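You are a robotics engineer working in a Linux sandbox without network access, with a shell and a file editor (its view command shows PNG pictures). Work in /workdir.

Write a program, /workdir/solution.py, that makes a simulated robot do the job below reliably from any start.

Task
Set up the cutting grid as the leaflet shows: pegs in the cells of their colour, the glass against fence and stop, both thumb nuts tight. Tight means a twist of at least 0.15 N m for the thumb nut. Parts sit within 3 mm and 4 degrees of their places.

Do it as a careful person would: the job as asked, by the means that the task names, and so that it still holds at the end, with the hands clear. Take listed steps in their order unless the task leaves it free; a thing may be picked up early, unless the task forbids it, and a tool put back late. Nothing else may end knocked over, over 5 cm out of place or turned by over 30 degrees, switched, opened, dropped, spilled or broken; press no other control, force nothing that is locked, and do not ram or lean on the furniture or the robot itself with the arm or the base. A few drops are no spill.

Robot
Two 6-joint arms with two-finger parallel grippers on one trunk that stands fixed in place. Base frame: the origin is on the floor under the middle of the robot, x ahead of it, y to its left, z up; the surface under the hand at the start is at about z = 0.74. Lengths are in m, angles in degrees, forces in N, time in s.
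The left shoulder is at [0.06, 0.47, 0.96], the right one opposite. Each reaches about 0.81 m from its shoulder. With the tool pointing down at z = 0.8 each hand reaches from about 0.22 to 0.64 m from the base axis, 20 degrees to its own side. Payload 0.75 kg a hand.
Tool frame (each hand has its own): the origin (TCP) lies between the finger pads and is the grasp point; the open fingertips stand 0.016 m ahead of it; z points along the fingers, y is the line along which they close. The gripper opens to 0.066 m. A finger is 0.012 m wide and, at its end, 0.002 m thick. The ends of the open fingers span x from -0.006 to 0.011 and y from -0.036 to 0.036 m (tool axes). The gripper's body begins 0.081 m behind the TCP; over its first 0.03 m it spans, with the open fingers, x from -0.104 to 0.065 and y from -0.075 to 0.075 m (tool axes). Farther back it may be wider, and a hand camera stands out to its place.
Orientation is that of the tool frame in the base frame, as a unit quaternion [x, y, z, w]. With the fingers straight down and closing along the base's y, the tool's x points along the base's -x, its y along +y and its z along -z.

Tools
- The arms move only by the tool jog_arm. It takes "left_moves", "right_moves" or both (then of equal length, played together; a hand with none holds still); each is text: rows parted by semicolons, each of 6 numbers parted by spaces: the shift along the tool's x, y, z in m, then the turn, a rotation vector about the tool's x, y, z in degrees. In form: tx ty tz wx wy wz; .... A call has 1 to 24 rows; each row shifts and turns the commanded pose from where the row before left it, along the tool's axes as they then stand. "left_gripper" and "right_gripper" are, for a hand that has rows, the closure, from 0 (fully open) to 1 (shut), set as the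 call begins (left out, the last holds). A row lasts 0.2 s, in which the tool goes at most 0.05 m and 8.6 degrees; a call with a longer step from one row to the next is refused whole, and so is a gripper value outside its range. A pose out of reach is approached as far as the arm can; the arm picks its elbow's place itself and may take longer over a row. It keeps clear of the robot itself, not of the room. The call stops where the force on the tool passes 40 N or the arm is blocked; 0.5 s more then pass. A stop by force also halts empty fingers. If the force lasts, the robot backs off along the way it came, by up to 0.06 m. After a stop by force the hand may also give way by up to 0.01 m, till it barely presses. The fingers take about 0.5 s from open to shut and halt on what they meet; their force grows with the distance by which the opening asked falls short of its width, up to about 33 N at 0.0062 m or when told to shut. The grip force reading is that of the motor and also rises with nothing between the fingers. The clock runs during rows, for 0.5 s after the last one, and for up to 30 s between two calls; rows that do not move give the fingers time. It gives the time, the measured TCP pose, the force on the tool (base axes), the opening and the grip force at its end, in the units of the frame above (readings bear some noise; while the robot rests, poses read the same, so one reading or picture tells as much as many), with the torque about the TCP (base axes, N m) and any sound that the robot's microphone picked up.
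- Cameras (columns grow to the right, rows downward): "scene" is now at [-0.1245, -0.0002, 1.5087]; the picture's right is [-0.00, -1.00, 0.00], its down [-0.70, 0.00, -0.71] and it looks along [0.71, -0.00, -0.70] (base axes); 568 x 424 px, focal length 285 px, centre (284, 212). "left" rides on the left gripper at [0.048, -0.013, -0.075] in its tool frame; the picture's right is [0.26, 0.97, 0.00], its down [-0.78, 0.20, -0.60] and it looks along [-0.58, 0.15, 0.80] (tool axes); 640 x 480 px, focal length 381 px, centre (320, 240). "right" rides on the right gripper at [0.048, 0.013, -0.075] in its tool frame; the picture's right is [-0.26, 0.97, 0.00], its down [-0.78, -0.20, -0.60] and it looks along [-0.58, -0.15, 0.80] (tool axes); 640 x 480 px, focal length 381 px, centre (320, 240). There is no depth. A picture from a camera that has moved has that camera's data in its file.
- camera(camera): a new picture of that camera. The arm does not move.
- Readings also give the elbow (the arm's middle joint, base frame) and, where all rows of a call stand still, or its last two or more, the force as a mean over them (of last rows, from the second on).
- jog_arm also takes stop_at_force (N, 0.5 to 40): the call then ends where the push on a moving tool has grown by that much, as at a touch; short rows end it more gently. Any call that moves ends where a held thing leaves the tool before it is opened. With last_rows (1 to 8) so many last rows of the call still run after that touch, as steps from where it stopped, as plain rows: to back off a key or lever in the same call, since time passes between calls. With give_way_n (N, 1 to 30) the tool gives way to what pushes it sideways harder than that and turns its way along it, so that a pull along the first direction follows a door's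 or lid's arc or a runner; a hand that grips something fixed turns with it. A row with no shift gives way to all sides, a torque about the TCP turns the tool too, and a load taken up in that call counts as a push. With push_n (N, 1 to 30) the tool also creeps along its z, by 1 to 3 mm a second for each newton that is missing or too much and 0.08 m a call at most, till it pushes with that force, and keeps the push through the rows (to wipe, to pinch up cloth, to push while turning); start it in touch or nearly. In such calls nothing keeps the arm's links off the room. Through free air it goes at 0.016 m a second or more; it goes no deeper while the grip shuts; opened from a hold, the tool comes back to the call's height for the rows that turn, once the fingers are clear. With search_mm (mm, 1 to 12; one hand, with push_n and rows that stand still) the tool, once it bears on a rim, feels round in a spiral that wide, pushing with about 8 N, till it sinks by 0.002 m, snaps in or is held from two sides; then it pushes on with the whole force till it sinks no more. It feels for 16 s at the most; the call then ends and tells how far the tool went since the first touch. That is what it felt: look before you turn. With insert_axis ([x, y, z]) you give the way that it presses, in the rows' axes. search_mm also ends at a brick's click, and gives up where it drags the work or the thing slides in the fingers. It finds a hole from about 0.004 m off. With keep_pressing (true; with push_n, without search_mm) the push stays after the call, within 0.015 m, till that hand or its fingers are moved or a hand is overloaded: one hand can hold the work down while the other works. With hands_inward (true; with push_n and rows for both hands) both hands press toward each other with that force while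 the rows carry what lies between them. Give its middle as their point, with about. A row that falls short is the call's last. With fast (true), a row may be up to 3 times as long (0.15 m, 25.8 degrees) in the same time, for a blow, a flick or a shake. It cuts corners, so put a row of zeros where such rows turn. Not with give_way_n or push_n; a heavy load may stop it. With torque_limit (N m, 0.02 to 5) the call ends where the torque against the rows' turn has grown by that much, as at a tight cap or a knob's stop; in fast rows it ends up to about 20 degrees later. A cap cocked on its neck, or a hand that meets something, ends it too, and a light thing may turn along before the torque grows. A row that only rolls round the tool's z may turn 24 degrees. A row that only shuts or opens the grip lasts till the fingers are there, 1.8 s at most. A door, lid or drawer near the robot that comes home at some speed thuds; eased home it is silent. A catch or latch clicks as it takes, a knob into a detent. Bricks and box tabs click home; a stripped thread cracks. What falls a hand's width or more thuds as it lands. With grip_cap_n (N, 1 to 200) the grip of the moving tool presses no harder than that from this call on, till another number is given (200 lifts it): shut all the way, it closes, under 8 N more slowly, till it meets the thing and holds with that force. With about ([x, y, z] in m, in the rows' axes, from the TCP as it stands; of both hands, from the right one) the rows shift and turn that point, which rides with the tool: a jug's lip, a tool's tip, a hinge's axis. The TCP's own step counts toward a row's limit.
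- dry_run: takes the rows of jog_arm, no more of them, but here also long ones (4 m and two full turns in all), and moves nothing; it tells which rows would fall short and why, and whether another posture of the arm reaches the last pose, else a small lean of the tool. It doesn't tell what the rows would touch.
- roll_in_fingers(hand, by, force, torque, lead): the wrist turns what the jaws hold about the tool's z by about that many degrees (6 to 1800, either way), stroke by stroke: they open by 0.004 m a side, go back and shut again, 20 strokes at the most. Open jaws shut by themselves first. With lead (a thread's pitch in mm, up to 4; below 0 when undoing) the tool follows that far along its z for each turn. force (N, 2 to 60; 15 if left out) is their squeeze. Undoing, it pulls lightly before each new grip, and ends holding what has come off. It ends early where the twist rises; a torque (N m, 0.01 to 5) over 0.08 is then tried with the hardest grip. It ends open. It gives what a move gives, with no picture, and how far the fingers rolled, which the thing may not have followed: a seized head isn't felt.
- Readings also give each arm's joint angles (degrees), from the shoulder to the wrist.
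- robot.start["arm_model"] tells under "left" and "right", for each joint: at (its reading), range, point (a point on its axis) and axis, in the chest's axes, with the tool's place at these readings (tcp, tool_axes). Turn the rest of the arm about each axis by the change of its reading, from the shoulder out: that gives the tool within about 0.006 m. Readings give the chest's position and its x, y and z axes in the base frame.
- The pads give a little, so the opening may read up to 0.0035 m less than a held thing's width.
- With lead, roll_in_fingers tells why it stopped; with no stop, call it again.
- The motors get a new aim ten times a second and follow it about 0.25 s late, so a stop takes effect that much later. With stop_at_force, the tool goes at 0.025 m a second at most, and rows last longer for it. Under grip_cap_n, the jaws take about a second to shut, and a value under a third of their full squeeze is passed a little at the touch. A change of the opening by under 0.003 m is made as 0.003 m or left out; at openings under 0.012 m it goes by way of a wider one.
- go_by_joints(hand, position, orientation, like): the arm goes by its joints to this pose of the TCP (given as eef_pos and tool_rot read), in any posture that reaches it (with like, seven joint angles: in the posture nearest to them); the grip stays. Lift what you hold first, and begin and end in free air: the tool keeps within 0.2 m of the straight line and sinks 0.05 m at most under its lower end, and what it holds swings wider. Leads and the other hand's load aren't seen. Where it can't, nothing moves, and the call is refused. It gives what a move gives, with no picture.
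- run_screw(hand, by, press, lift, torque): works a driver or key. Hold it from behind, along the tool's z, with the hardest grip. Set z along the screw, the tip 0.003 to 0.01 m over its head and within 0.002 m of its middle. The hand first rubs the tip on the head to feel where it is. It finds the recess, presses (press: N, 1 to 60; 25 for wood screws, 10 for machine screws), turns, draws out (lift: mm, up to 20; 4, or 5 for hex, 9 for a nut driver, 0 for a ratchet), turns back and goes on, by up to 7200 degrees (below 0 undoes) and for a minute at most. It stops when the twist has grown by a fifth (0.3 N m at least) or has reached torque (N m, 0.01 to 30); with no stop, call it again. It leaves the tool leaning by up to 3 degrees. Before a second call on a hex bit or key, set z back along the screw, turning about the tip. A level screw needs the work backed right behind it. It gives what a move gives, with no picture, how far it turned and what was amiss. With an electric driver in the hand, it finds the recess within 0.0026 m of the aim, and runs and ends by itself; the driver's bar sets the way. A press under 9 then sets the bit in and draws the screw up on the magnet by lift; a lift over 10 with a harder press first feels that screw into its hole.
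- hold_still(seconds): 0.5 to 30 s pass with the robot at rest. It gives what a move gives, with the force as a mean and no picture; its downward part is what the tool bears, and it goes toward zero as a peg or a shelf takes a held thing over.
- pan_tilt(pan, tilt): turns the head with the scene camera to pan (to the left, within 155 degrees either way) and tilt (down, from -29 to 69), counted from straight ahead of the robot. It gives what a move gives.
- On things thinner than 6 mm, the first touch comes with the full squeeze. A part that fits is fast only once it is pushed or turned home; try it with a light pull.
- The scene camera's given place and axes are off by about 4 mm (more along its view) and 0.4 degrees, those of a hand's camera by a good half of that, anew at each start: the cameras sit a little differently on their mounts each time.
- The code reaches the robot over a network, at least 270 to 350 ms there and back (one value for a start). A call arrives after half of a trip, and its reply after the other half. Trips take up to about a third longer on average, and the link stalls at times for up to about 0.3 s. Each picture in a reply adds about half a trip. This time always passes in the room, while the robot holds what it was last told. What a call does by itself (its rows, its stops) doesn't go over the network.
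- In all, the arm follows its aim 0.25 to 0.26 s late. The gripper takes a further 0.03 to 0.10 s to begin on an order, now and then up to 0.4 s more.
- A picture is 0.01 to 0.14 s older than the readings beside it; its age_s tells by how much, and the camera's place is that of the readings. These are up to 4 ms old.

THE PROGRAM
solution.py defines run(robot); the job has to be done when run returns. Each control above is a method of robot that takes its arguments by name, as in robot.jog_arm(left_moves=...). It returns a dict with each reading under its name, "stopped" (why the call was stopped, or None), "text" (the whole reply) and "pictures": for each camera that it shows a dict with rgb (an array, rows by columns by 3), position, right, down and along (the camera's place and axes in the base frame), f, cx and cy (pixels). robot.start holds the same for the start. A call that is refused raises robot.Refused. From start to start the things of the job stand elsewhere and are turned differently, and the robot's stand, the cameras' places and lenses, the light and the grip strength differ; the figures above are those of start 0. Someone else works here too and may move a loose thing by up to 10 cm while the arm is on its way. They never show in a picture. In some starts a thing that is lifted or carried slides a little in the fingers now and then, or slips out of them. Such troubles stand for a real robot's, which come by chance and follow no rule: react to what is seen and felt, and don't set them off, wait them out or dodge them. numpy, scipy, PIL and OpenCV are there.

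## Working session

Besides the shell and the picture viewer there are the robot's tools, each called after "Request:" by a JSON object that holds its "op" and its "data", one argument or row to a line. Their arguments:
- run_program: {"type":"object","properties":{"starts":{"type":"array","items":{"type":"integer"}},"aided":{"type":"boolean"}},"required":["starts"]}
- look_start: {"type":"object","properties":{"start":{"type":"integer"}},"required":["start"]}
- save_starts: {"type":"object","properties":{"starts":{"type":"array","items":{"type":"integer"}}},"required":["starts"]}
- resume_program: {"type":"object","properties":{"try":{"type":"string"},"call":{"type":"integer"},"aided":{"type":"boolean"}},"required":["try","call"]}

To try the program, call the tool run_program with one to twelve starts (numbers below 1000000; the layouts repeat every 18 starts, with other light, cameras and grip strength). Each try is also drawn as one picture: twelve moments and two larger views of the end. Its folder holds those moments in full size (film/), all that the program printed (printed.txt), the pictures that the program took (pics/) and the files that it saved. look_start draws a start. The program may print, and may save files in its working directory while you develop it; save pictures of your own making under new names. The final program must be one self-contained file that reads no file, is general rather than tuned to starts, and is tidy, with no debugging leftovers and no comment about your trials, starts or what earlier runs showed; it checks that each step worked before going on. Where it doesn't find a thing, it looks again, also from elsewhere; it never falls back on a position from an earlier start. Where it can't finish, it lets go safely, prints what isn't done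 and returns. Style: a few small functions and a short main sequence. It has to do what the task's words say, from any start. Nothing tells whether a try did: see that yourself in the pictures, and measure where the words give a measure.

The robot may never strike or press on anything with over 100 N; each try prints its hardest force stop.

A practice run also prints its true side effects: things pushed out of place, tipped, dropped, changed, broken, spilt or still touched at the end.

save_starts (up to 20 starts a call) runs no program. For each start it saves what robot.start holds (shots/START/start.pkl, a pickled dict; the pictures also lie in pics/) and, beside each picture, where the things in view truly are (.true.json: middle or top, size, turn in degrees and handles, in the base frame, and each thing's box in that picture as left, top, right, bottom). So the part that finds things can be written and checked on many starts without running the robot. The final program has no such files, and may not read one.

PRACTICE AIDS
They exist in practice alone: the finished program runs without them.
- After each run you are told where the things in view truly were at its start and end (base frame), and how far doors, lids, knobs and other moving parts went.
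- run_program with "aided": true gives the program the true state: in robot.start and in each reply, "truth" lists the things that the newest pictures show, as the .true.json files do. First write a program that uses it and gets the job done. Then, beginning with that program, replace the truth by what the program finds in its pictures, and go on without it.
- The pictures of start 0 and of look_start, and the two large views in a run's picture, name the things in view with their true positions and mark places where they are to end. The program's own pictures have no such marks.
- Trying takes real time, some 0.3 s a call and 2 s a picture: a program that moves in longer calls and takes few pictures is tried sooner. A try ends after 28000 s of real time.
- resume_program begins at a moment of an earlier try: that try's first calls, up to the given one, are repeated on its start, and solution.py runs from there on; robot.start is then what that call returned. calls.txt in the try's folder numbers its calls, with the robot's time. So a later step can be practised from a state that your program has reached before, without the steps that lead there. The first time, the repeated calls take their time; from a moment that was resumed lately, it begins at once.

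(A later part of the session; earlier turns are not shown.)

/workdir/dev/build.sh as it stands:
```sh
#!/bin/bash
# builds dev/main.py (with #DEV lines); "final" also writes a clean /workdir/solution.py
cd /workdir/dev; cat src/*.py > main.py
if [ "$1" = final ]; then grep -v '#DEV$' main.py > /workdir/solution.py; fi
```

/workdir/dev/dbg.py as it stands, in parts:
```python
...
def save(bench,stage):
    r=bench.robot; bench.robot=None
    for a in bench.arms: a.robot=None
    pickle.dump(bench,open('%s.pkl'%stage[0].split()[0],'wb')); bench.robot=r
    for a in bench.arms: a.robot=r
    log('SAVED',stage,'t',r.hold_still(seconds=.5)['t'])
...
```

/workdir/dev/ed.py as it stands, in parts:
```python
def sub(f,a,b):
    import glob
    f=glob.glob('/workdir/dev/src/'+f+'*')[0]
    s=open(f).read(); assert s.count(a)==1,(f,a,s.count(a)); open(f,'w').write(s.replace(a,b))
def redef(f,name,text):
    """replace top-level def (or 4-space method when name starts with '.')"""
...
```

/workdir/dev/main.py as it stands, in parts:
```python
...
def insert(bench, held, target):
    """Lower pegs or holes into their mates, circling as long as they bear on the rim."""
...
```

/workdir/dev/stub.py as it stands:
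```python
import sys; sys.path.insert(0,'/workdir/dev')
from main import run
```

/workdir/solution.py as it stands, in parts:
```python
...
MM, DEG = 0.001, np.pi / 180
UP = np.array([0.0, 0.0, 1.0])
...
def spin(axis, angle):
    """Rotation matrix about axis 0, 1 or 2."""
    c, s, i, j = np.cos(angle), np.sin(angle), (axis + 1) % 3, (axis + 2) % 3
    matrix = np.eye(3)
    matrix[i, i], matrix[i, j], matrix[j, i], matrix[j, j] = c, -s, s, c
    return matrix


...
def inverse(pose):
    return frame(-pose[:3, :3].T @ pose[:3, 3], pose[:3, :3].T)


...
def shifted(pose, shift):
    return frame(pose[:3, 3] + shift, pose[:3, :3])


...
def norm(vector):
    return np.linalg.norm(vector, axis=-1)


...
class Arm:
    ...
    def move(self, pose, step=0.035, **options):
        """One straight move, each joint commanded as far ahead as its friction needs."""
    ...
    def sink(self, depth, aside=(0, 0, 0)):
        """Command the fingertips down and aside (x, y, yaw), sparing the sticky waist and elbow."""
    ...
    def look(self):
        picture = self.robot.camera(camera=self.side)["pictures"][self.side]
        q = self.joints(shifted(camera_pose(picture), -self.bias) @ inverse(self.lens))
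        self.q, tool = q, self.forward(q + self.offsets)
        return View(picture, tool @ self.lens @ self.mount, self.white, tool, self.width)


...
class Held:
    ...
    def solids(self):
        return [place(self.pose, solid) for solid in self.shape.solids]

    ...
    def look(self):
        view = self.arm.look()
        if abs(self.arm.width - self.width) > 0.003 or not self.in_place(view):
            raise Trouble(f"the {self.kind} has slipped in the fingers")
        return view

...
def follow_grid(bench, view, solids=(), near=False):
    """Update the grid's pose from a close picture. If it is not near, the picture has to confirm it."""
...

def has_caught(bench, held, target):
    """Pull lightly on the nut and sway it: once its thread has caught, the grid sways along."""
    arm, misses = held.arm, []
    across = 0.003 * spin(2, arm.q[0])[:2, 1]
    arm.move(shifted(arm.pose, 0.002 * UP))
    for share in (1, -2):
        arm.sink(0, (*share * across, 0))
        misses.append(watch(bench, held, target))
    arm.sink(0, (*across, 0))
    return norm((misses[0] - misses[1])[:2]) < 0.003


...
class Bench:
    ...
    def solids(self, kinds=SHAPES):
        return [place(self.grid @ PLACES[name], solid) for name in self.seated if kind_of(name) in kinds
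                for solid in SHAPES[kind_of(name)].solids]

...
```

```bash
cd /workdir; ls runs/055_start102; cat runs/055_start102/printed.txt; ls runs/055_start102/pics | wc -l; grep -n "" runs/055_start102/calls.txt | awk -F'[ :]+' '{print}' | sed -n '1,3p'; cat dev/cn; cat dev/show.py
```

```text
calls.txt
film
film.png
pics
printed.txt
solution.py
Trouble: the stop has slipped in the fingers
Trouble: the foot has slipped in the fingers
Trouble: the nut has slipped in the fingers
Trouble: the nut is not where it was seen
Trouble: the nut is not where it was seen
Trouble: the nut is not where it was seen
Trouble: the nut is not where it was seen
Trouble: the nut is not in sight
Trouble: the nut is not in sight
Trouble: the nut is not in sight
Trouble: the nut is not in sight
Trouble: the nut is not in sight
Trouble: the nut is not in sight
Trouble: the nut is not in sight
Not done: nut 2
506
1:1 5.6 s jog_arm
2:2 7.4 s jog_arm
3:3 8.4 s go_by_joints
#!/usr/bin/env python3
# cn RUN START: call numbers of the saved stages
import sys,glob,re
d=glob.glob('/workdir/runs/%s_start%s'%(sys.argv[1],sys.argv[2] if len(sys.argv)>2 else '*'))[0]
C=[l for l in open(d+'/calls.txt') if 'hold_still' in l][:5]
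S=[l.strip() for l in open(d+'/log.txt') if l.startswith('SAVED')]
for c,s in zip(C,S): print(c.strip(),'|',s)
import sys,glob; sys.path.insert(0,'/workdir/dev')
from common import *
# show.py SCALE RUN[_start]:n,n,n ...
sc=float(sys.argv[1]); ims=[]
for arg in sys.argv[2:]:
    r,ns=arg.split(':'); r=r.split('_'); d=sorted(glob.glob('/workdir/runs/%s_start%s'%(r[0],r[1] if len(r)>1 else '*')))[-1]
    for a in ns.split(','):
        for f in sorted(glob.glob(d+'/d%03d_*.jpg'%int(a)) if a.isdigit() else glob.glob(d+'/'+a)):
            im=cv2.resize(np.array(Image.open(f).convert('RGB')),(int(640*sc),int(480*sc)),interpolation=cv2.INTER_AREA); cv2.putText(im,d.split('start')[-1]+' '+f.split('/')[-1][:-4],(4,im.shape[0]-6),0,.5,(255,255,0)); ims.append(im)
sheet(ims,min(len(ims),max(1,int(1950/ims[0].shape[1]))),'/workdir/dev/v.png')
```

```bash
cd /workdir; awk '$2>1290 && $2<1420' runs/055_start102/calls.txt | tr '\n' ';' | cut -c1-3000; echo; ls runs/055_start102/pics | grep png | tail -120 | tr '\n' ' '; cat runs/055_start102/pics/$(ls runs/055_start102/pics | grep json | tail -100 | head -1)
```

```text
642 1291.9 s jog_arm;643 1292.2 s camera;644 1297.0 s jog_arm;645 1298.1 s go_by_joints;646 1299.4 s pan_tilt;647 1299.7 s camera;648 1305.9 s jog_arm;649 1306.2 s camera;650 1309.6 s jog_arm;651 1309.9 s camera;652 1312.5 s jog_arm;653 1314.1 s jog_arm;654 1315.7 s jog_arm;655 1316.0 s camera;656 1318.2 s jog_arm;657 1320.2 s jog_arm;658 1322.1 s jog_arm;659 1323.9 s jog_arm;660 1325.5 s jog_arm;661 1327.7 s jog_arm;662 1329.5 s jog_arm;663 1331.4 s jog_arm;664 1333.6 s jog_arm;665 1334.0 s camera;666 1336.5 s jog_arm;667 1336.8 s camera;668 1339.1 s jog_arm;669 1344.7 s jog_arm;670 1346.7 s jog_arm;671 1348.4 s jog_arm;672 1348.7 s camera;673 1351.0 s jog_arm;674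 1352.8 s jog_arm;675 1353.1 s camera;676 1355.3 s jog_arm;677 1356.9 s jog_arm;678 1357.2 s camera;679 1359.2 s jog_arm;680 1359.5 s camera;681 1361.4 s jog_arm;682 1366.9 s jog_arm;683 1369.7 s jog_arm;684 1371.3 s jog_arm;685 1376.7 s jog_arm;686 1379.5 s jog_arm;687 1381.2 s jog_arm;688 1382.8 s jog_arm;689 1383.1 s camera;690 1385.3 s jog_arm;691 1390.8 s jog_arm;692 1392.4 s jog_arm;693 1394.0 s jog_arm;694 1396.2 s jog_arm;695 1398.0 s jog_arm;696 1399.6 s jog_arm;697 1401.6 s jog_arm;698 1403.6 s jog_arm;699 1405.5 s jog_arm;700 1409.7 s jog_arm;701 1410.8 s go_by_joints;702 1412.1 s pan_tilt;703 1412.4 s camera;704 1417.6 s jog_arm;705 1417.9 s camera;

603_right.png 605_right.png 614_right.png 621_right.png 627_right.png 633_right.png 640_right.png 646_right.png 651_right.png 657_right.png 662_right.png 668_right.png 673_right.png 699_right.png 704_scene.png 706_right.png 708_right.png 712_right.png 722_right.png 724_right.png 729_right.png 732_right.png 735_right.png 737_right.png 747_right.png 761_scene.png 763_left.png 765_left.png 767_left.png 769_left.png 773_right.png 777_right.png 779_right.png 783_scene.png 785_left.png 787_left.png 789_left.png 791_left.png 795_right.png 799_right.png 801_right.png 805_scene.png 807_left.png 809_left.png 811_left.png 813_left.png 817_right.png 819_right.png 823_right.png 825_right.png 829_scene.png 831_left.png 833_left.png 835_left.png 837_left.png 841_right.png 843_right.png 847_right.png 849_right.png 853_scene.png 855_left.png 857_left.png 859_left.png 861_left.png 865_right.png 867_right.png 869_right.png 871_right.png 875_scene.png 877_left.png 879_left.png 881_left.png 883_left.png 887_right.png 889_right.png 891_right.png 893_right.png 897_scene.png 899_left.png 901_left.png 903_left.png 905_left.png 909_right.png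 911_right.png 913_right.png 915_right.png 919_scene.png 921_left.png 923_left.png 925_left.png 927_left.png 931_right.png 933_right.png 935_right.png 937_right.png 941_scene.png 943_left.png 945_left.png 947_left.png 949_left.png 953_right.png 955_right.png 957_right.png 959_right.png 963_scene.png 965_left.png 967_left.png 969_left.png 971_left.png 975_right.png 977_right.png 979_right.png 981_right.png 985_scene.png 987_left.png 989_left.png 991_left.png 993_left.png 997_right.png 999_right.png {"position": [0.356, -0.2577, 0.9112], "right": [-0.9908, 0.1349, 0.0022], "down": [0.1081, 0.784, 0.6112], "along": [0.0807, 0.6059, -0.7914], "f": 380.6, "cx": 320.0, "cy": 240.0, "age_s": 0.042}
```

```bash
cd /workdir/dev; python show.py 0.75 '055_102:pics/729_right.png,pics/732_right.png,pics/735_right.png,pics/737_right.png,pics/747_right.png,pics/761_scene.png'; grep -n "def find_hole" -A22 src/e_parts.py; grep -n "def let_go" -B30 -A14 src/*.py | cut -d- -f3- | head -80
```

```text
105:def find_hole(view, nut, radius=0.005):
106-    """Middle of the dark hole in the top of a nut that is near this pose, and how dark it is."""
107-    spots = lattice(radius, 0.0002) + 0.016 * UP
108-    ring = np.c_[disc(2, 0, 0)[0], np.zeros(12)]
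109-    depth = sum(sign * view.sample(view.light, place(nut, spots[:, None] + size * MM * ring)).mean(1) / 2
110-                for size, sign in ((2.2, -1), (2.9, -1), (3.6, 1), (4.3, 1)))
111-    return place(nut, spots[depth.argmax()]), depth.max()
112-
113-
        pose = grid @ flat(*values[24:26], 0, values[26])
        errors = [gap(pose @ seen @ inverse(arm.lens @ arm.mount), arm.forward(q + arm.offsets))
                  for arm, q, seen in shots]
        return np.array(errors) / ([0.5 * MM] * 3 + [0.1 * DEG] * 3), pose

    best = least_squares(lambda x: np.r_[misses(x)[0].ravel(), x], np.zeros(27), method="lm").x
    errors, pose = misses(best)
    return pose, np.abs(errors).max()


def viewpoint(arm, target, height=TABLE + 0.14, turn=0.0, pitch=0.0):
    """A reachable tool pose at that height whose camera looks at the target, or near it."""
    rotation = pointing(arm.bearing(target) + turn, pitch)
    lens = frame(rotation=rotation) @ arm.lens
    depth = (target[2] - height - lens[2, 3]) / lens[2, 2]
    pose = frame(target - depth * lens[:3, 2] - lens[:3, 3], rotation)
    back = (arm.shoulder - pose[:3, 3]) * [1, 1, 0]
    for _ in range(30):
        if arm.joints(pose)[2] > 35 * DEG:
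            break
        pose = shifted(pose, 0.01 * back / norm(back))
    return shifted(pose, (max(NEAREST + 0.02 - place(pose, (0, 0, -0.1))[0], 0), 0, 0))


def rise(arm):
    """Up to travel height."""
    if arm.pose[2, 3] < TRAVEL - 0.01:
        arm.move(shifted(arm.pose, (TRAVEL - arm.pose[2, 3]) * UP), step=0.02)


src/f_cal.py:44:def let_go(arm, room=0.012):
    """Open the fingers a little and lift them off."""
    if 0.008 < arm.width < OPEN - 0.004:
        arm.grip(min(arm.width + room, OPEN), rows=5)
    arm.held = None
    rise(arm)
    if arm.width < OPEN - 0.004:
        arm.grip(OPEN)


def park(arm):
    """Open the hand and take it out of the way of the head's camera and of the other arm."""
    if not arm.parked:
        pose = frame((0.27, arm.sign * 0.56, 1.0), pointing(0))
        let_go(arm)
```

View /workdir/dev/v.png

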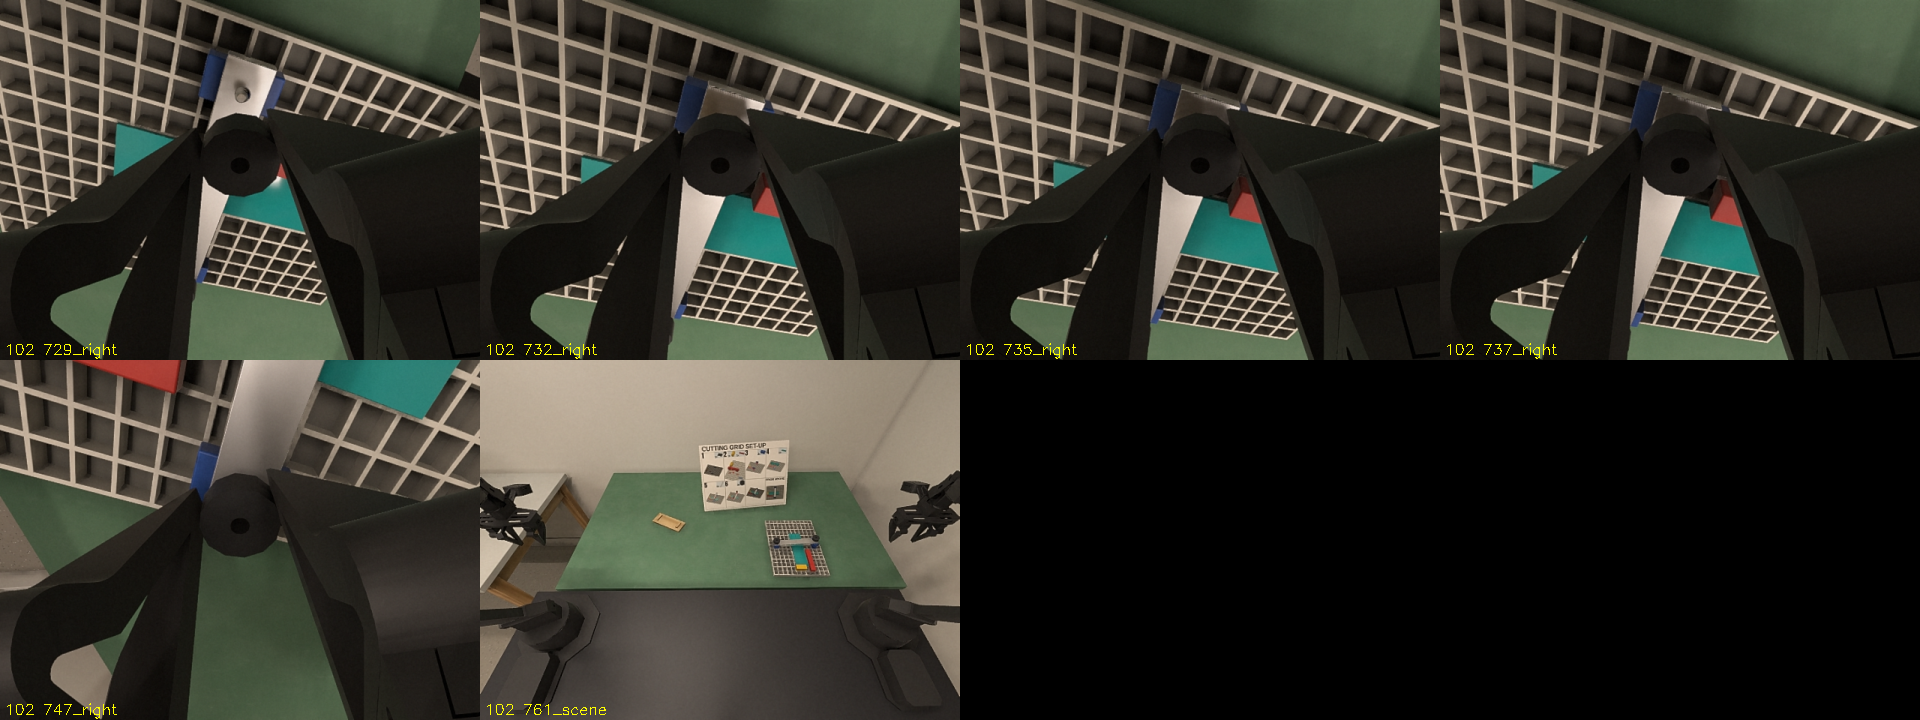

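```bash
cd /workdir/dev; cat src/c_view.py; cat > /tmp/q.py <<'E'
import sys; sys.path.insert(0,'/workdir/dev')
import numpy as np, cv2
from PIL import Image
ims=[]
for n in (724,729,732,735,737,747):
    im=np.array(Image.open(f'/workdir/runs/055_start102/pics/{n}_right.png').convert('RGB'))
    c=im[140:280,250:390].astype(float)
    print(n, im[216:224,316:324].mean((0,1)).round(1), im[195:202,310:330].mean((0,1)).round(1))
    ims.append(cv2.resize(np.clip(c*3.5,0,255).astype(np.uint8),None,fx=2.2,fy=2.2,interpolation=cv2.INTER_NEAREST))
Image.fromarray(np.hstack(ims)).save('/workdir/dev/v.png')
E
python /tmp/q.py
```

```text
# ---------------------------------------------------------------- pictures

PALETTE = {"table": (-0.27, -0.18), "grey": (0, 0), "wood": (0.28, -0.36), "red": (0.9, -0.09),
           "yellow": (0.15, -0.9), "blue": (-0.37, 0.54), "teal": (-1.0, 0)}   # log R/G and log B/G
FINGER = np.r_[corners((-6, 0, 16), (11, 6, 16)), corners((-15, 0, -70), (25, 36, -36))] * MM


def camera_pose(picture):
    axes = np.c_[picture["right"], picture["down"], picture["along"]]
    return frame(picture["position"], Rotation.from_matrix(axes).as_matrix())


def white_level(picture):
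    """Log colour that a grey as bright as the green table has in this camera."""
    level = np.log(cv2.GaussianBlur(np.float32(picture["rgb"]), (0, 0), 1) + 8).reshape(-1, 3)
    green = (level[:, 1] - level[:, [0, 2]].max(1)) * (level[:, 1] > 4)
    return np.median(level[green > max(0.08, np.quantile(green, 0.97) / 2)], 0) - np.insert(PALETTE["table"], 1, 0)


class View:
    """A picture with the pose of its camera and a mask of what the fingers hide."""

    def __init__(self, picture, camera, white, tool=None, width=0):
        self.rgb = cv2.GaussianBlur(np.float32(picture["rgb"]), (0, 0), 0.7 if tool is not None else 0.4)
        self.focal, self.centre = picture["f"], np.array([picture["cx"], picture["cy"]]) - 0.5
        self.camera, self.tool = camera, tool
        self.raw = (picture, camera, white, tool, width)  #DEV
        level = np.float32(np.log(self.rgb + 8) - white)
        self.light, tint = level.mean(2), level[..., ::2] - level[..., 1:2]
        self.unlike = {name: norm(tint - np.float32(value)) for name, value in PALETTE.items()}
        self.hidden = np.zeros(self.light.shape, np.uint8)
        if tool is not None:
            fingers = [place(tool, (FINGER + [0, width / 2, 0]) * [1, side, 1]) for side in (1, -1)]
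            near = cv2.dilate(self.cover(fingers), np.ones((25, 25)))
            dull = self.like("grey") + self.like("table") + self.like("wood") > 0.5
            dark = cv2.morphologyEx(np.uint8(dull & (self.light < -0.4)), cv2.MORPH_CLOSE, np.ones((3, 3)))
            self.hidden = cv2.dilate(cv2.morphologyEx(dark, cv2.MORPH_OPEN, np.ones((7, 7))) & near, np.ones((7, 7)))

    def like(self, colour, rivals=PALETTE):
        """Map from 0 to 1 of how surely each pixel has this colour and not a rival one."""
        rival = np.min([self.unlike[name] for name in rivals if name != colour], 0)
        return np.clip(0.5 + 4 * (rival - self.unlike[colour]), 0, 1)

    def pixels(self, points):
        local = place(inverse(self.camera), points)
        return self.focal * local[..., :2] / np.maximum(local[..., 2:], 0.002) + self.centre

    def ground(self, uv, height):
        """Points at this height that these pixels show."""
        rays = np.c_[(uv - self.centre) / self.focal, np.ones(len(uv))] @ self.camera[:3, :3].T
        return self.camera[:3, 3] + rays * (height - self.camera[2, 3]) / np.minimum(rays[:, 2:], -1e-3)

    def cover(self, solids):
        """Mask of the pixels that these convex solids cover."""
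        mask = np.zeros(self.light.shape, np.uint8)
        for points in solids:
            cv2.fillConvexPoly(mask, cv2.convexHull(np.int32(self.pixels(points) * 16)), 1, shift=4)
        return mask

    def disk(self, diameter):
        """Mask as wide as a thing of this diameter on the table in the middle of the picture."""
        pixels = self.focal * diameter * self.camera[2, 2] / (TABLE - self.camera[2, 3])
        return cv2.getStructuringElement(cv2.MORPH_ELLIPSE, (int(pixels) | 1,) * 2)

    def sample(self, image, points):
        return pick(image, self.pixels(points))

    def clear(self, uv):
        inside = (uv > 3).all(-1) & (uv < np.array(self.hidden.shape[::-1]) - 4).all(-1)
        return inside & (pick(self.hidden, uv, 0) == 0)

    def sees(self, points):
        return self.clear(self.pixels(points))

    def rates(self, pose, points, directions):
        """Picture normals of edges of a model, and their pixel shift per nudge of its pose."""
        local = place(inverse(self.camera) @ pose, points)
        rotation = (inverse(self.camera) @ pose)[:3, :3]
        plane = np.cross(local, directions @ rotation.T)
        plane /= np.maximum(norm(plane[:, :2]), 1e-9)[:, None]
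        pull = self.focal / local[:, 2:] * plane @ rotation
        return plane[:, :2], np.c_[pull, np.cross(points, pull)]


def pick(image, uv, order=1):
    if image.ndim == 3:
        return np.stack([pick(image[..., k], uv, order) for k in range(image.shape[2])], -1)
    return map_coordinates(image, [uv[..., 1], uv[..., 0]], order=order, mode="nearest")


def peak(response, offsets):
    """Place and height of the maximum in each row, between the samples."""
    k = np.clip(response.argmax(1), 1, len(offsets) - 2)
    left, top, right = (response[np.arange(len(k)), k + d] for d in (-1, 0, 1))
    between = np.clip((left - right) / np.minimum(2 * (left - 2 * top + right), -1e-9), -1, 1)
    return offsets[k] + between * (offsets[1] - offsets[0]), top * (top >= np.maximum(left, right))


def robust_step(rates, shifts, weights, scale, stiffness, home):
    """Nudge that explains most of the pixel shifts, held by springs toward the nudge home."""
    step = np.zeros(6)
    for width in (1, 1, 0.6, 0.4, 0.4):
        w = weights / (1 + ((shifts - rates @ step) / np.maximum(scale * width, 0.5))**2)**2
        step = np.linalg.solve(rates.T @ (rates * w[:, None]) + np.diag(stiffness),
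                               rates.T @ (w * shifts) + stiffness * home)
    return step


724 [21.5 19.4 16.5] [22.8 21.2 18.2]
729 [6.7 5.4 4. ] [19.4 16.6 14.1]
732 [7.7 5.6 4. ] [21.3 18.6 16.2]
735 [5.8 4.1 2.8] [20.  17.4 14.8]
737 [5.5 4.2 3.2] [21.  18.6 16.1]
747 [10.3  8.   6.3] [32.6 29.5 26.8]
```

View /workdir/dev/v.png

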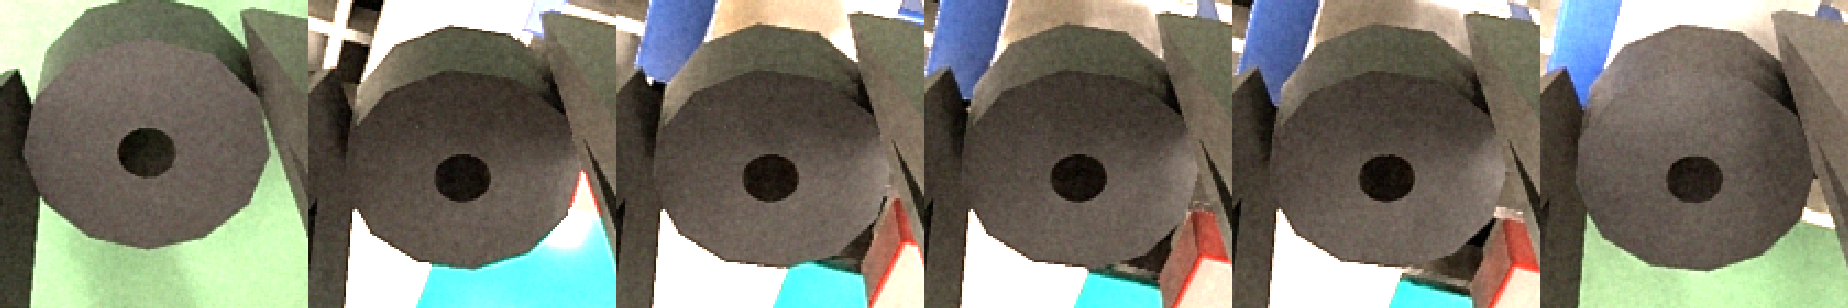

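```bash
cd /workdir/dev; cat src/a_base.py | head -30; cat src/d_grid.py | tail -50; cat src/f_cal.py | sed -n 44,87p; cat src/h_drag.py; cat ed.py; for s in 100 101 102 103 104 105 106 107 108 109 110 111; do echo -n "$s: "; grep Trouble ../runs/055_start$s/printed.txt | sed 's/Trouble: the //; s/ has slipped in the fingers/~/' | tr '\n' ','; echo; done
```

```text
"""Set up the glass cutting grid as its leaflet shows.

Both arms first calibrate themselves on the grid's lattice. Each part is then found by
the scene camera, measured by a hand camera, measured again in the fingers and steered
onto its place. Poses are 4x4 matrices; lengths are in m and angles in radians.
"""
import itertools

import cv2
import numpy as np
from scipy.ndimage import map_coordinates
from scipy.optimize import least_squares
from scipy.spatial.transform import Rotation

MM, DEG = 0.001, np.pi / 180
UP = np.array([0.0, 0.0, 1.0])
TABLE = 0.74
from devtools import log, draw  #DEV


class Trouble(Exception):
    """A step did not work out; the scene has to be looked at again."""


# ---------------------------------------------------------------- geometry

def frame(position=(0, 0, 0), rotation=np.eye(3)):
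    pose = np.eye(4)
    pose[:3, :3], pose[:3, 3] = rotation, position
    return pose
    points = place(pose, cell(i, j))
    seen, table = clear(points), view.sample(view.like("table"), points) > 0.4
    likes = {colour: view.like(colour, ["grey", "table", "teal", *MARKED]) for colour in MARKED}
    low, high = ({colour: view.sees(p) & (view.sample(likes[colour], p) > 0.4) for colour in MARKED}
                 for p in (points, points + 0.013 * UP))

    def misfit(shift, doubt):
        a, b = i - shift[0], j - shift[1]
        within = (a >= 0) & (a < COLUMNS) & (b >= 0) & (b < ROWS)
        marks = [(colour, (a == m) & (b == n)) for colour in MARKED for m, n in MARKED[colour]]
        wrong = sum(4 * (at & seen & ~low[colour]).sum() for colour, at in marks) + (seen & table & within).sum()
        right = sum((at & (low[colour] | high[colour])).sum() for colour, at in marks)
        return wrong + doubt * (0.3 * (seen & ~table & ~within).sum() + norm(shift) - 2 * right)

    shift = min(itertools.product(range(-most, most + 1), repeat=2), key=lambda s: misfit(s, 1))
    return pose @ flat(shift[0] * PITCH, shift[1] * PITCH, 0), misfit(shift, 0)


def fit_grid(view, guess, solids=(), cells=0, near=False):
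    """The grid's pose from the lattice that these solids leave in sight; None if it doesn't fit.

    The guess may be off by so many whole cells; a near one is trusted for height and tilt.
    """
    covered = cv2.dilate(view.cover(solids), np.ones((9, 9)))

    def clear(points):
        return view.sees(points) & (pick(covered, view.pixels(points), 0) == 0)

    seen = clear(place(guess, WALLS))
    if seen.sum() < 40:
        return None
    uv = view.pixels(place(guess, WALLS[seen]))
    seed = WALLS[seen][norm(uv - np.median(uv, 0)).argmin()]
    distance = norm(WALLS - seed)
    patch = WALLS[seen & (distance < 0.05)]
    span = np.arange(-9, 9, 1.5) * MM
    tried = [guess @ flat(*seed + [x, y, 0], turn * DEG) @ frame(-seed)
             for x in span for y in span for turn in ((-2, 0, 2) if near else (-6, -3, 0, 3, 6))]
    pose = tried[view.sample(view.light, np.array([place(t, patch) for t in tried])).mean(1).argmax()]
    springs = np.array([1e4, 1e4, 1e6, 4e4, 4e4, 4e3] if near else [1e4] * 3 + [4e3] * 3)
    for radius, reach in ((45, 4), (60, 4), (80, 4), (110, 4), (150, 4), (400, 3), (400, 2)):
        chosen = clear(place(pose, WALLS)) & (distance < radius * MM)
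        pose, good = snap_to_walls(view, pose, chosen, reach * MM, guess, springs)
    pose, misfit = match_cells(view, pose, clear, cells)
    for reach in (2, 1.2, 1):
        pose, good = snap_to_walls(view, pose, clear(place(pose, WALLS)), reach * MM, pose, springs / 100)
    log('   grid fit', good.sum(), len(good), 'misfit', round(misfit, 1), (gap(pose, guess) / ([MM] * 3 + [DEG] * 3)).round(1))  #DEV
    return pose if good.sum() > 30 and good.mean() > 0.6 and misfit < 7 else None


def let_go(arm, room=0.012):
    """Open the fingers a little and lift them off."""
    if 0.008 < arm.width < OPEN - 0.004:
        arm.grip(min(arm.width + room, OPEN), rows=5)
    arm.held = None
    rise(arm)
    if arm.width < OPEN - 0.004:
        arm.grip(OPEN)


def park(arm):
    """Open the hand and take it out of the way of the head's camera and of the other arm."""
    if not arm.parked:
        pose = frame((0.27, arm.sign * 0.56, 1.0), pointing(0))
        let_go(arm)
        arm.go(pose, within=1)
        arm.reset(pose)
        arm.parked = True


def calibrate(arms, grid):
    """Look at the grid from many postures with each arm; the grid's pose."""
    shots = []
    for arm in arms:
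        arm.offsets, arm.mount = np.zeros(6), np.eye(4)
    for arm in arms:
        missed = 0
        for height, turn, pitch in ((0.95, 0, 0), (0.93, -35, -15), (0.88, -70, 0), (0.86, -30, 20), (0.85, 0, 0),
                                    (0.86, 0, 25), (0.86, 35, 15), (0.88, 70, -5), (0.88, 20, -20)):
            arm.go(viewpoint(arm, grid[:3, 3], height, arm.sign * turn * DEG, pitch * DEG), within=1)
            view = arm.look()
            pose = fit_grid(view, grid, cells=3)
            draw(view, [], 'cal', pose) if pose is None else None  #DEV
            worst, missed = 0, missed + (pose is None)
            if pose is not None:
                shots.append((arm, arm.q, inverse(pose) @ view.camera))
                grid, worst = solve_calibration(arms, shots, grid)
                log('  cal', arm.side, round(worst, 1), (arm.offsets / DEG).round(2), grid[:2, 3].round(4), round(yaw_of(grid) / DEG, 2))  #DEV
            if worst > 6 or missed > 2:
                raise Trouble("the pictures of the grid do not agree")
        park(arm)
    return grid



# ---------------------------------------------------------------- sliding the grid

def measure_grid(bench, arm, point=(0, 0, 0), height=TABLE + 0.14, cells=1):
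    """Look at a point of the grid from above and update the grid's pose."""
    rise(arm)
    arm.go(viewpoint(arm, place(bench.grid, point), height), within=1)
    view = arm.look()
    grid = fit_grid(view, bench.grid, bench.solids(), cells)
    draw(view, [], 'grid', grid)  #DEV
    if grid is None:
        raise Trouble("the grid is not where it was seen")
    bench.grid = grid
    return view


def follow_grid(bench, view, solids=(), near=False):
    """Update the grid's pose from a close picture. If it is not near, the picture has to confirm it."""
    grid = fit_grid(view, bench.grid, bench.solids() + list(solids), near=near)
    spot = place(inverse(bench.grid), view.tool[:3, 3]) * [1, 1, 0]
    if grid is not None and norm(place(grid, spot) - place(bench.grid, spot)) < 0.005:
        bench.grid = grid
    elif not near:
        raise Trouble("the grid is not where it was seen")


def wall_grasp(i, j, turn):
    """Tool pose in the grid's frame, leaning so that a corner of each finger dips in beside this cell."""
    return flat(*cell(i, j), turn) @ frame((-0.003, 0, -0.0045), pointing(0, 25 * DEG)) @ frame((-HEEL, 0, -TIP))


def slide_grid(bench, arm, grasp, shift):
    """Take the grid by two of its walls and slide it over the table."""
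    measure_grid(bench, arm)
    arm.grip(0.034)
    arm.go(shifted(bench.grid @ grasp, 0.07 * UP), within=1)
    arm.go(shifted(bench.grid @ grasp, 0.035 * UP))
    follow_grid(bench, arm.look())
    pose = bench.grid @ grasp
    lower(arm, pose, (0.02, 0.009))
    press(arm, pose[2, 3], gentle_force(arm))
    log('  in cell', gap(arm.pose, pose) / UNITS, arm.force)  #DEV
    if arm.pose[2, 3] > pose[2, 3] + 0.002:
        raise Trouble("the fingers did not get into the grid")
    arm.grip(0, rows=6)
    if abs(arm.width - PITCH - WALL) > 0.004:
        raise Trouble("the fingers did not get the grid")
    before = arm.pose
    arm.move(shifted(before, shift), step=0.008)
    log('  slid', arm.width, gap(arm.pose, shifted(before, shift)) / UNITS, arm.force)  #DEV
    moved = arm.pose @ inverse(before) @ bench.grid
    bench.grid = flat(*moved[:2, 3], DECK, yaw_of(moved))
    let_go(arm, 0.01)


def sub(f,a,b):
    import glob
    f=glob.glob('/workdir/dev/src/'+f+'*')[0]
    s=open(f).read(); assert s.count(a)==1,(f,a,s.count(a)); open(f,'w').write(s.replace(a,b))
def redef(f,name,text):
    """replace top-level def (or 4-space method when name starts with '.')"""
    import glob,re
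    f=glob.glob('/workdir/dev/src/'+f+'*')[0]; s=open(f).read()
    if name[0]=='.':
        a=s.index('    def '+name[1:]+'('); m=re.search(r'\n\n(    def |    @|\n|$)',s[a:]); b=a+m.start()
        s=s[:a]+text.strip('\n')+s[b:] if text else s[:a]+s[b+2:]
    else:
        a=s.index('\ndef '+name+'(')+1 if '\ndef '+name+'(' in s else s.index('def '+name+'(')
        b=s.find('\n\n\n',a); b=len(s)-1 if b<0 else b
        s=s[:a]+text.strip('\n')+s[b:] if text else s[:a]+s[b+3:]
    open(f,'w').write(s)
100: stop is not where it was seen,fence~,foot~,foot~,
101: stop~,fence~,fence~,foot~,
102: stop~,foot~,nut~,nut is not where it was seen,nut is not where it was seen,nut is not where it was seen,nut is not where it was seen,nut is not in sight,nut is not in sight,nut is not in sight,nut is not in sight,nut is not in sight,nut is not in sight,nut is not in sight,
103: foot is not where it was seen,foot~,foot~,bar~,bar~,
104: fence~,fence~,foot~,left arm was stopped on its way,bar is not where it was seen,bar~,bar~,bar~,
105: bar~,nut is not where it was seen,
106: foot~,foot~,bar~,bar~,nut~,
107: fence~,fence~,
108: fence~,left arm was stopped on its way,foot is not where it was seen,foot~,
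109: fence~,stop~,foot~,foot~,foot~,foot~,left arm was stopped on its way,
110: stop~,foot~,
111: 
```

```bash
cd /workdir/dev; cat > /tmp/x.py <<'E'
from ed import *
redef('i','has_caught','''
def has_caught(bench, held):
    """Pull lightly on the nut and sway it: once its thread has caught, the grid sways along."""
    arm, spots = held.arm, []
    across = 0.003 * spin(2, arm.q[0])[:2, 1]
    follow_grid(bench, arm.look(), held.solids(), near=True)
    arm.move(shifted(arm.pose, 0.002 * UP))
    for share in (1, -2):
        arm.sink(0, (*share * across, 0))
        follow_grid(bench, arm.look(), held.solids(), near=True)
        spots.append((inverse(bench.grid) @ held.pose)[:2, 3])
    arm.sink(0, (*across, 0))
    log('  sway', round(norm(spots[0] - spots[1]) / MM, 1))  #DEV
    return norm(spots[0] - spots[1]) < 0.003
''')
sub('i','has_caught(bench, held, target):','has_caught(bench, held):')
E
PYTHONPATH=. python /tmp/x.py; ./build.sh; cp stub.py /workdir/solution.py; cat ls_; cat lx
```

```text
#!/bin/bash
# short log: ls_ RUN [start]
grep -E 'TRUTH|=====|TROUBLE|CHECK|SAVED|  grasp|started|twists|survey' /workdir/runs/$1_start${2:-*}/log.txt | cut -c1-${W:-170}
#!/bin/bash
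# lx RUN START PATTERN BEFORE AFTER [nth]: log around the nth match
f=/workdir/runs/$1_start$2/log.txt
awk '/^      \[d/{printf " %s",$1;next}{printf "\n%s",$0}' $f > /tmp/lx.txt
n=$(grep -n -E "$3" /tmp/lx.txt | sed -n "${6:-1}p" | cut -d: -f1)
sed -n "$((n>$4?n-$4:1)),$((n+$5))p" /tmp/lx.txt | cut -c1-${W:-150}
```

Request:
{"op": "run_program", "data": {
  "starts": [100,101,102,103,104,106,108,109],
  "aided": true
}}

```text
start 100: the program ran to its end; ended at 1845 s after 884 calls; force stops 0; side effects: none; picture: runs/056_start100/film.png
truly, at the start (base frame, m): waffle cutting grid middle [0.466, -0.043, 0.748], turned -91.0 degrees; squaring fence middle [0.367, 0.228, 0.752], turned 101.0 degrees; glass stop middle [0.446, 0.193, 0.753], turned -172.0 degrees; bar foot middle [0.29, 0.034, 0.757], turned 174.0 degrees; bar foot middle [0.404, -0.251, 0.757], turned 29.0 degrees; long teal glass strip middle [0.612, 0.25, 0.759], turned -78.0 degrees; guide bar middle [0.487, -0.313, 0.747], turned 3.0 degrees; thumb nut middle [0.342, -0.307, 0.748], turned 78.0 degrees; thumb nut middle [0.664, -0.371, 0.748], turned 59.0 degrees
truly, at the end (base frame, m): waffle cutting grid middle [0.346, -0.068, 0.748], turned -92.0 degrees; squaring fence middle [0.303, 0.014, 0.758], turned 88.0 degrees; glass stop middle [0.349, 0.049, 0.759], turned -92.0 degrees; bar foot middle [0.265, -0.065, 0.763], turned 87.0 degrees; bar foot middle [0.427, -0.07, 0.763], turned 87.0 degrees; long teal glass strip middle [0.335, -0.045, 0.757], turned -92.0 degrees; guide bar middle [0.346, -0.067, 0.767], turned -92.0 degrees; thumb nut middle [0.427, -0.07, 0.782], turned -164.0 degrees; thumb nut middle [0.265, -0.065, 0.782], turned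 161.0 degrees
Trouble: the fence is not where it was seen
Trouble: the fence has slipped in the fingers
Trouble: the fence has slipped in the fingers
Trouble: the foot has slipped in the fingers
The cutting grid is set up.

start 101: the program ran to its end; ended at 1511 s after 726 calls; force stops 0; side effects: none; picture: runs/056_start101/film.png
truly, at the start (base frame, m): waffle cutting grid middle [0.491, 0.093, 0.748], turned -88.0 degrees; squaring fence middle [0.417, 0.379, 0.752], turned -128.0 degrees; glass stop middle [0.499, 0.333, 0.753], turned -14.0 degrees; bar foot middle [0.272, 0.245, 0.757], turned 65.0 degrees; bar foot middle [0.442, -0.136, 0.757], turned -156.0 degrees; long teal glass strip middle [0.57, 0.364, 0.759], turned -83.0 degrees; guide bar middle [0.667, -0.238, 0.747], turned 83.0 degrees; thumb nut middle [0.526, -0.139, 0.748], turned -26.0 degrees; thumb nut middle [0.58, -0.126, 0.748], turned 11.0 degrees; strip rest middle [0.57, 0.364, 0.749], turned -83.0 degrees
truly, at the end (base frame, m): waffle cutting grid middle [0.338, -0.063, 0.748], turned -90.0 degrees; squaring fence middle [0.293, 0.018, 0.758], turned 90.0 degrees; glass stop middle [0.338, 0.054, 0.759], turned 90.0 degrees; bar foot middle [0.419, -0.063, 0.763], turned -91.0 degrees; bar foot middle [0.257, -0.063, 0.763], turned -91.0 degrees; long teal glass strip middle [0.327, -0.04, 0.757], turned -90.0 degrees; guide bar middle [0.339, -0.063, 0.767], turned 90.0 degrees; thumb nut middle [0.419, -0.063, 0.782], turned 72.0 degrees; thumb nut middle [0.257, -0.063, 0.782], turned -61.0 degrees; strip rest middle [0.57, 0.364, 0.749], turned -83.0 degrees
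Trouble: the left arm was stopped on its way
The cutting grid is set up.

start 102: the program ran to its end; ended at 1807 s after 895 calls; force stops 0; side effects: none; picture: runs/056_start102/film.png
truly, at the start (base frame, m): waffle cutting grid middle [0.438, -0.031, 0.748], turned -22.0 degrees; squaring fence middle [0.326, 0.255, 0.752], turned 95.0 degrees; glass stop middle [0.406, 0.167, 0.753], turned -137.0 degrees; bar foot middle [0.446, 0.272, 0.757], turned -10.0 degrees; bar foot middle [0.332, -0.307, 0.757], turned 98.0 degrees; long teal glass strip middle [0.567, 0.238, 0.759], turned -117.0 degrees; guide bar middle [0.537, -0.342, 0.747], turned 5.0 degrees; thumb nut middle [0.378, -0.323, 0.748], turned -171.0 degrees; thumb nut middle [0.431, -0.282, 0.748], turned -120.0 degrees; cutting grid leaflet middle [0.762, -0.128, 0.873], turned -83.0 degrees
truly, at the end (base frame, m): waffle cutting grid middle [0.388, -0.116, 0.748], turned -22.0 degrees; squaring fence middle [0.296, -0.128, 0.758], turned 158.0 degrees; glass stop middle [0.279, -0.073, 0.759], turned 158.0 degrees; bar foot middle [0.418, -0.041, 0.763], turned -23.0 degrees; bar foot middle [0.357, -0.191, 0.763], turned -22.0 degrees; long teal glass strip middle [0.362, -0.117, 0.757], turned 158.0 degrees; guide bar middle [0.388, -0.116, 0.767], turned -22.0 degrees; thumb nut middle [0.418, -0.041, 0.782], turned -149.0 degrees; thumb nut middle [0.357, -0.191, 0.782], turned -88.0 degrees
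Trouble: the foot has slipped in the fingers
Trouble: the foot has slipped in the fingers
Trouble: the foot has slipped in the fingers
Trouble: the grid is not where it was seen
The cutting grid is set up.

start 103: the program ran to its end; ended at 1239 s after 597 calls; force stops 0; side effects: none; picture: runs/056_start103/film.png
truly, at the start (base frame, m): waffle cutting grid middle [0.434, 0.103, 0.748], turned -3.0 degrees; squaring fence middle [0.318, 0.433, 0.752], turned 54.0 degrees; glass stop middle [0.569, 0.28, 0.753], turned -168.0 degrees; bar foot middle [0.36, 0.315, 0.757], turned 155.0 degrees; bar foot middle [0.436, -0.093, 0.757], turned 20.0 degrees; long teal glass strip middle [0.589, 0.409, 0.759], turned -84.0 degrees; guide bar middle [0.509, -0.231, 0.747], turned 111.0 degrees; thumb nut middle [0.6, -0.051, 0.748], turned -123.0 degrees; thumb nut middle [0.572, -0.126, 0.748], turned 84.0 degrees
truly, at the end (base frame, m): waffle cutting grid middle [0.36, -0.097, 0.748], turned -4.0 degrees; squaring fence middle [0.276, -0.137, 0.758], turned -4.0 degrees; glass stop middle [0.243, -0.089, 0.759], turned 176.0 degrees; bar foot middle [0.354, -0.177, 0.763], turned 176.0 degrees; bar foot middle [0.365, -0.016, 0.763], turned -4.0 degrees; long teal glass strip middle [0.336, -0.106, 0.757], turned -4.0 degrees; guide bar middle [0.382, -0.202, 0.763], turned 155.0 degrees; thumb nut middle [0.6, -0.051, 0.748], turned -123.0 degrees; thumb nut middle [0.572, -0.126, 0.748], turned 84.0 degrees; strip rest middle [0.589, 0.409, 0.749], turned -84.0 degrees
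Trouble: the right arm was stopped on its way
Trouble: the bar is not where it was seen
Trouble: the bar is not where it was seen
Trouble: the bar is not where it was seen
Trouble: the bar is not where it was seen
Trouble: the bar is not where it was seen
Trouble: the bar is not where it was seen
Trouble: the bar is not where it was seen
Trouble: the bar is not where it was seen
Trouble: the bar is not where it was seen
Trouble: the bar is not where it was seen
Trouble: the bar is not where it was seen
Not done: bar, nut 1, nut 2

start 104: the program ran to its end; ended at 1616 s after 776 calls; force stops 0; side effects: none; picture: runs/056_start104/film.png
truly, at the start (base frame, m): waffle cutting grid middle [0.438, 0.119, 0.748], turned -7.0 degrees; squaring fence middle [0.289, 0.444, 0.752], turned -105.0 degrees; glass stop middle [0.384, 0.282, 0.753], turned -105.0 degrees; bar foot middle [0.361, 0.516, 0.757], turned 143.0 degrees; bar foot middle [0.289, -0.048, 0.757], turned 0.0 degrees; long teal glass strip middle [0.581, 0.385, 0.759], turned -80.0 degrees; guide bar middle [0.48, -0.081, 0.747], turned -98.0 degrees; thumb nut middle [0.428, -0.18, 0.748], turned -61.0 degrees; thumb nut middle [0.564, -0.231, 0.748], turned -112.0 degrees
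truly, at the end (base frame, m): waffle cutting grid middle [0.368, -0.107, 0.748], turned -6.0 degrees; squaring fence middle [0.283, -0.143, 0.758], turned 174.0 degrees; glass stop middle [0.251, -0.095, 0.759], turned 174.0 degrees; bar foot middle [0.376, -0.026, 0.763], turned -6.0 degrees; long teal glass strip middle [0.344, -0.115, 0.757], turned -6.0 degrees; guide bar middle [0.368, -0.106, 0.767], turned -6.0 degrees; thumb nut middle [0.376, -0.026, 0.782], turned -86.0 degrees; thumb nut middle [0.36, -0.187, 0.782], turned 16.0 degrees; strip rest middle [0.581, 0.385, 0.749], turned -80.0 degrees
Trouble: the foot has slipped in the fingers
The cutting grid is set up.

start 106: the program ran to its end; ended at 1616 s after 773 calls; force stops 0; side effects: none; picture: runs/056_start106/film.png
truly, at the start (base frame, m): waffle cutting grid middle [0.39, 0.006, 0.748], turned -99.0 degrees; squaring fence middle [0.326, 0.314, 0.752], turned 28.0 degrees; glass stop middle [0.304, 0.23, 0.753], turned 34.0 degrees; bar foot middle [0.677, 0.299, 0.757], turned 78.0 degrees; bar foot middle [0.541, -0.19, 0.757], turned 4.0 degrees; long teal glass strip middle [0.477, 0.322, 0.759], turned -78.0 degrees; guide bar middle [0.599, -0.333, 0.747], turned 56.0 degrees; thumb nut middle [0.471, -0.24, 0.748], turned -9.0 degrees; thumb nut middle [0.427, -0.348, 0.748], turned -147.0 degrees; strip rest middle [0.477, 0.322, 0.749], turned -78.0 degrees; cutting grid leaflet middle [0.736, 0.013, 0.873], turned -109.0 degrees
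truly, at the end (base frame, m): waffle cutting grid middle [0.339, -0.039, 0.748], turned -98.0 degrees; squaring fence middle [0.306, 0.048, 0.758], turned -98.0 degrees; glass stop middle [0.356, 0.077, 0.759], turned 82.0 degrees; bar foot middle [0.259, -0.027, 0.763], turned -100.0 degrees; bar foot middle [0.42, -0.051, 0.763], turned -99.0 degrees; long teal glass strip middle [0.332, -0.015, 0.757], turned -98.0 degrees; guide bar middle [0.339, -0.039, 0.767], turned 81.0 degrees; thumb nut middle [0.259, -0.027, 0.782], turned 120.0 degrees; thumb nut middle [0.42, -0.051, 0.782], turned -121.0 degrees; strip rest middle [0.477, 0.322, 0.749], turned -78.0 degrees
Trouble: the foot has slipped in the fingers
Trouble: the foot has slipped in the fingers
Trouble: the foot has slipped in the fingers
The cutting grid is set up.

start 108: the program ran to its end; ended at 1669 s after 777 calls; force stops 0; side effects: none; picture: runs/056_start108/film.png
truly, at the start (base frame, m): waffle cutting grid middle [0.442, 0.059, 0.748], turned -89.0 degrees; squaring fence middle [0.465, 0.409, 0.752], turned 10.0 degrees; glass stop middle [0.401, 0.3, 0.753], turned 136.0 degrees; bar foot middle [0.291, 0.423, 0.757], turned 175.0 degrees; bar foot middle [0.347, -0.175, 0.757], turned -10.0 degrees; long teal glass strip middle [0.567, 0.329, 0.759], turned -92.0 degrees; guide bar middle [0.464, -0.308, 0.747], turned -58.0 degrees; thumb nut middle [0.53, -0.143, 0.748], turned -130.0 degrees; thumb nut middle [0.587, -0.15, 0.748], turned -90.0 degrees; strip rest middle [0.567, 0.329, 0.749], turned -92.0 degrees
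truly, at the end (base frame, m): waffle cutting grid middle [0.337, -0.06, 0.748], turned -88.0 degrees; squaring fence middle [0.288, 0.02, 0.758], turned -88.0 degrees; glass stop middle [0.332, 0.058, 0.759], turned 92.0 degrees; bar foot middle [0.418, -0.056, 0.763], turned 91.0 degrees; bar foot middle [0.256, -0.063, 0.763], turned 91.0 degrees; long teal glass strip middle [0.325, -0.037, 0.757], turned -88.0 degrees; guide bar middle [0.338, -0.06, 0.767], turned -88.0 degrees; thumb nut middle [0.418, -0.056, 0.782], turned -112.0 degrees; thumb nut middle [0.256, -0.063, 0.782], turned -107.0 degrees
Trouble: the foot has slipped in the fingers
Trouble: the foot has slipped in the fingers
Trouble: the foot has slipped in the fingers
The cutting grid is set up.

start 109: the program ran to its end; ended at 1914 s after 929 calls; force stops 0; side effects: none; picture: runs/056_start109/film.png
truly, at the start (base frame, m): waffle cutting grid middle [0.43, 0.106, 0.748], turned 12.0 degrees; squaring fence middle [0.331, 0.502, 0.752], turned -127.0 degrees; glass stop middle [0.421, 0.284, 0.753], turned 5.0 degrees; bar foot middle [0.341, 0.318, 0.757], turned 174.0 degrees; bar foot middle [0.525, -0.126, 0.757], turned -7.0 degrees; long teal glass strip middle [0.561, 0.396, 0.759], turned -88.0 degrees; guide bar middle [0.607, -0.231, 0.747], turned -128.0 degrees; thumb nut middle [0.593, -0.116, 0.748], turned -26.0 degrees; thumb nut middle [0.391, -0.097, 0.748], turned 145.0 degrees
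truly, at the end (base frame, m): waffle cutting grid middle [0.377, -0.088, 0.748], turned 17.0 degrees; squaring fence middle [0.312, -0.155, 0.758], turned -163.0 degrees; glass stop middle [0.265, -0.122, 0.759], turned 17.0 degrees; bar foot middle [0.4, -0.166, 0.763], turned -164.0 degrees; bar foot middle [0.354, -0.01, 0.763], turned 17.0 degrees; long teal glass strip middle [0.359, -0.104, 0.757], turned 16.0 degrees; guide bar middle [0.377, -0.088, 0.767], turned -164.0 degrees; thumb nut middle [0.4, -0.166, 0.782], turned -75.0 degrees; thumb nut middle [0.354, -0.01, 0.782], turned 85.0 degrees; strip rest middle [0.561, 0.396, 0.749], turned -88.0 degrees
Trouble: the bar has slipped in the fingers
Trouble: the bar has slipped in the fingers
Trouble: the bar has slipped in the fingers
The cutting grid is set up.
```

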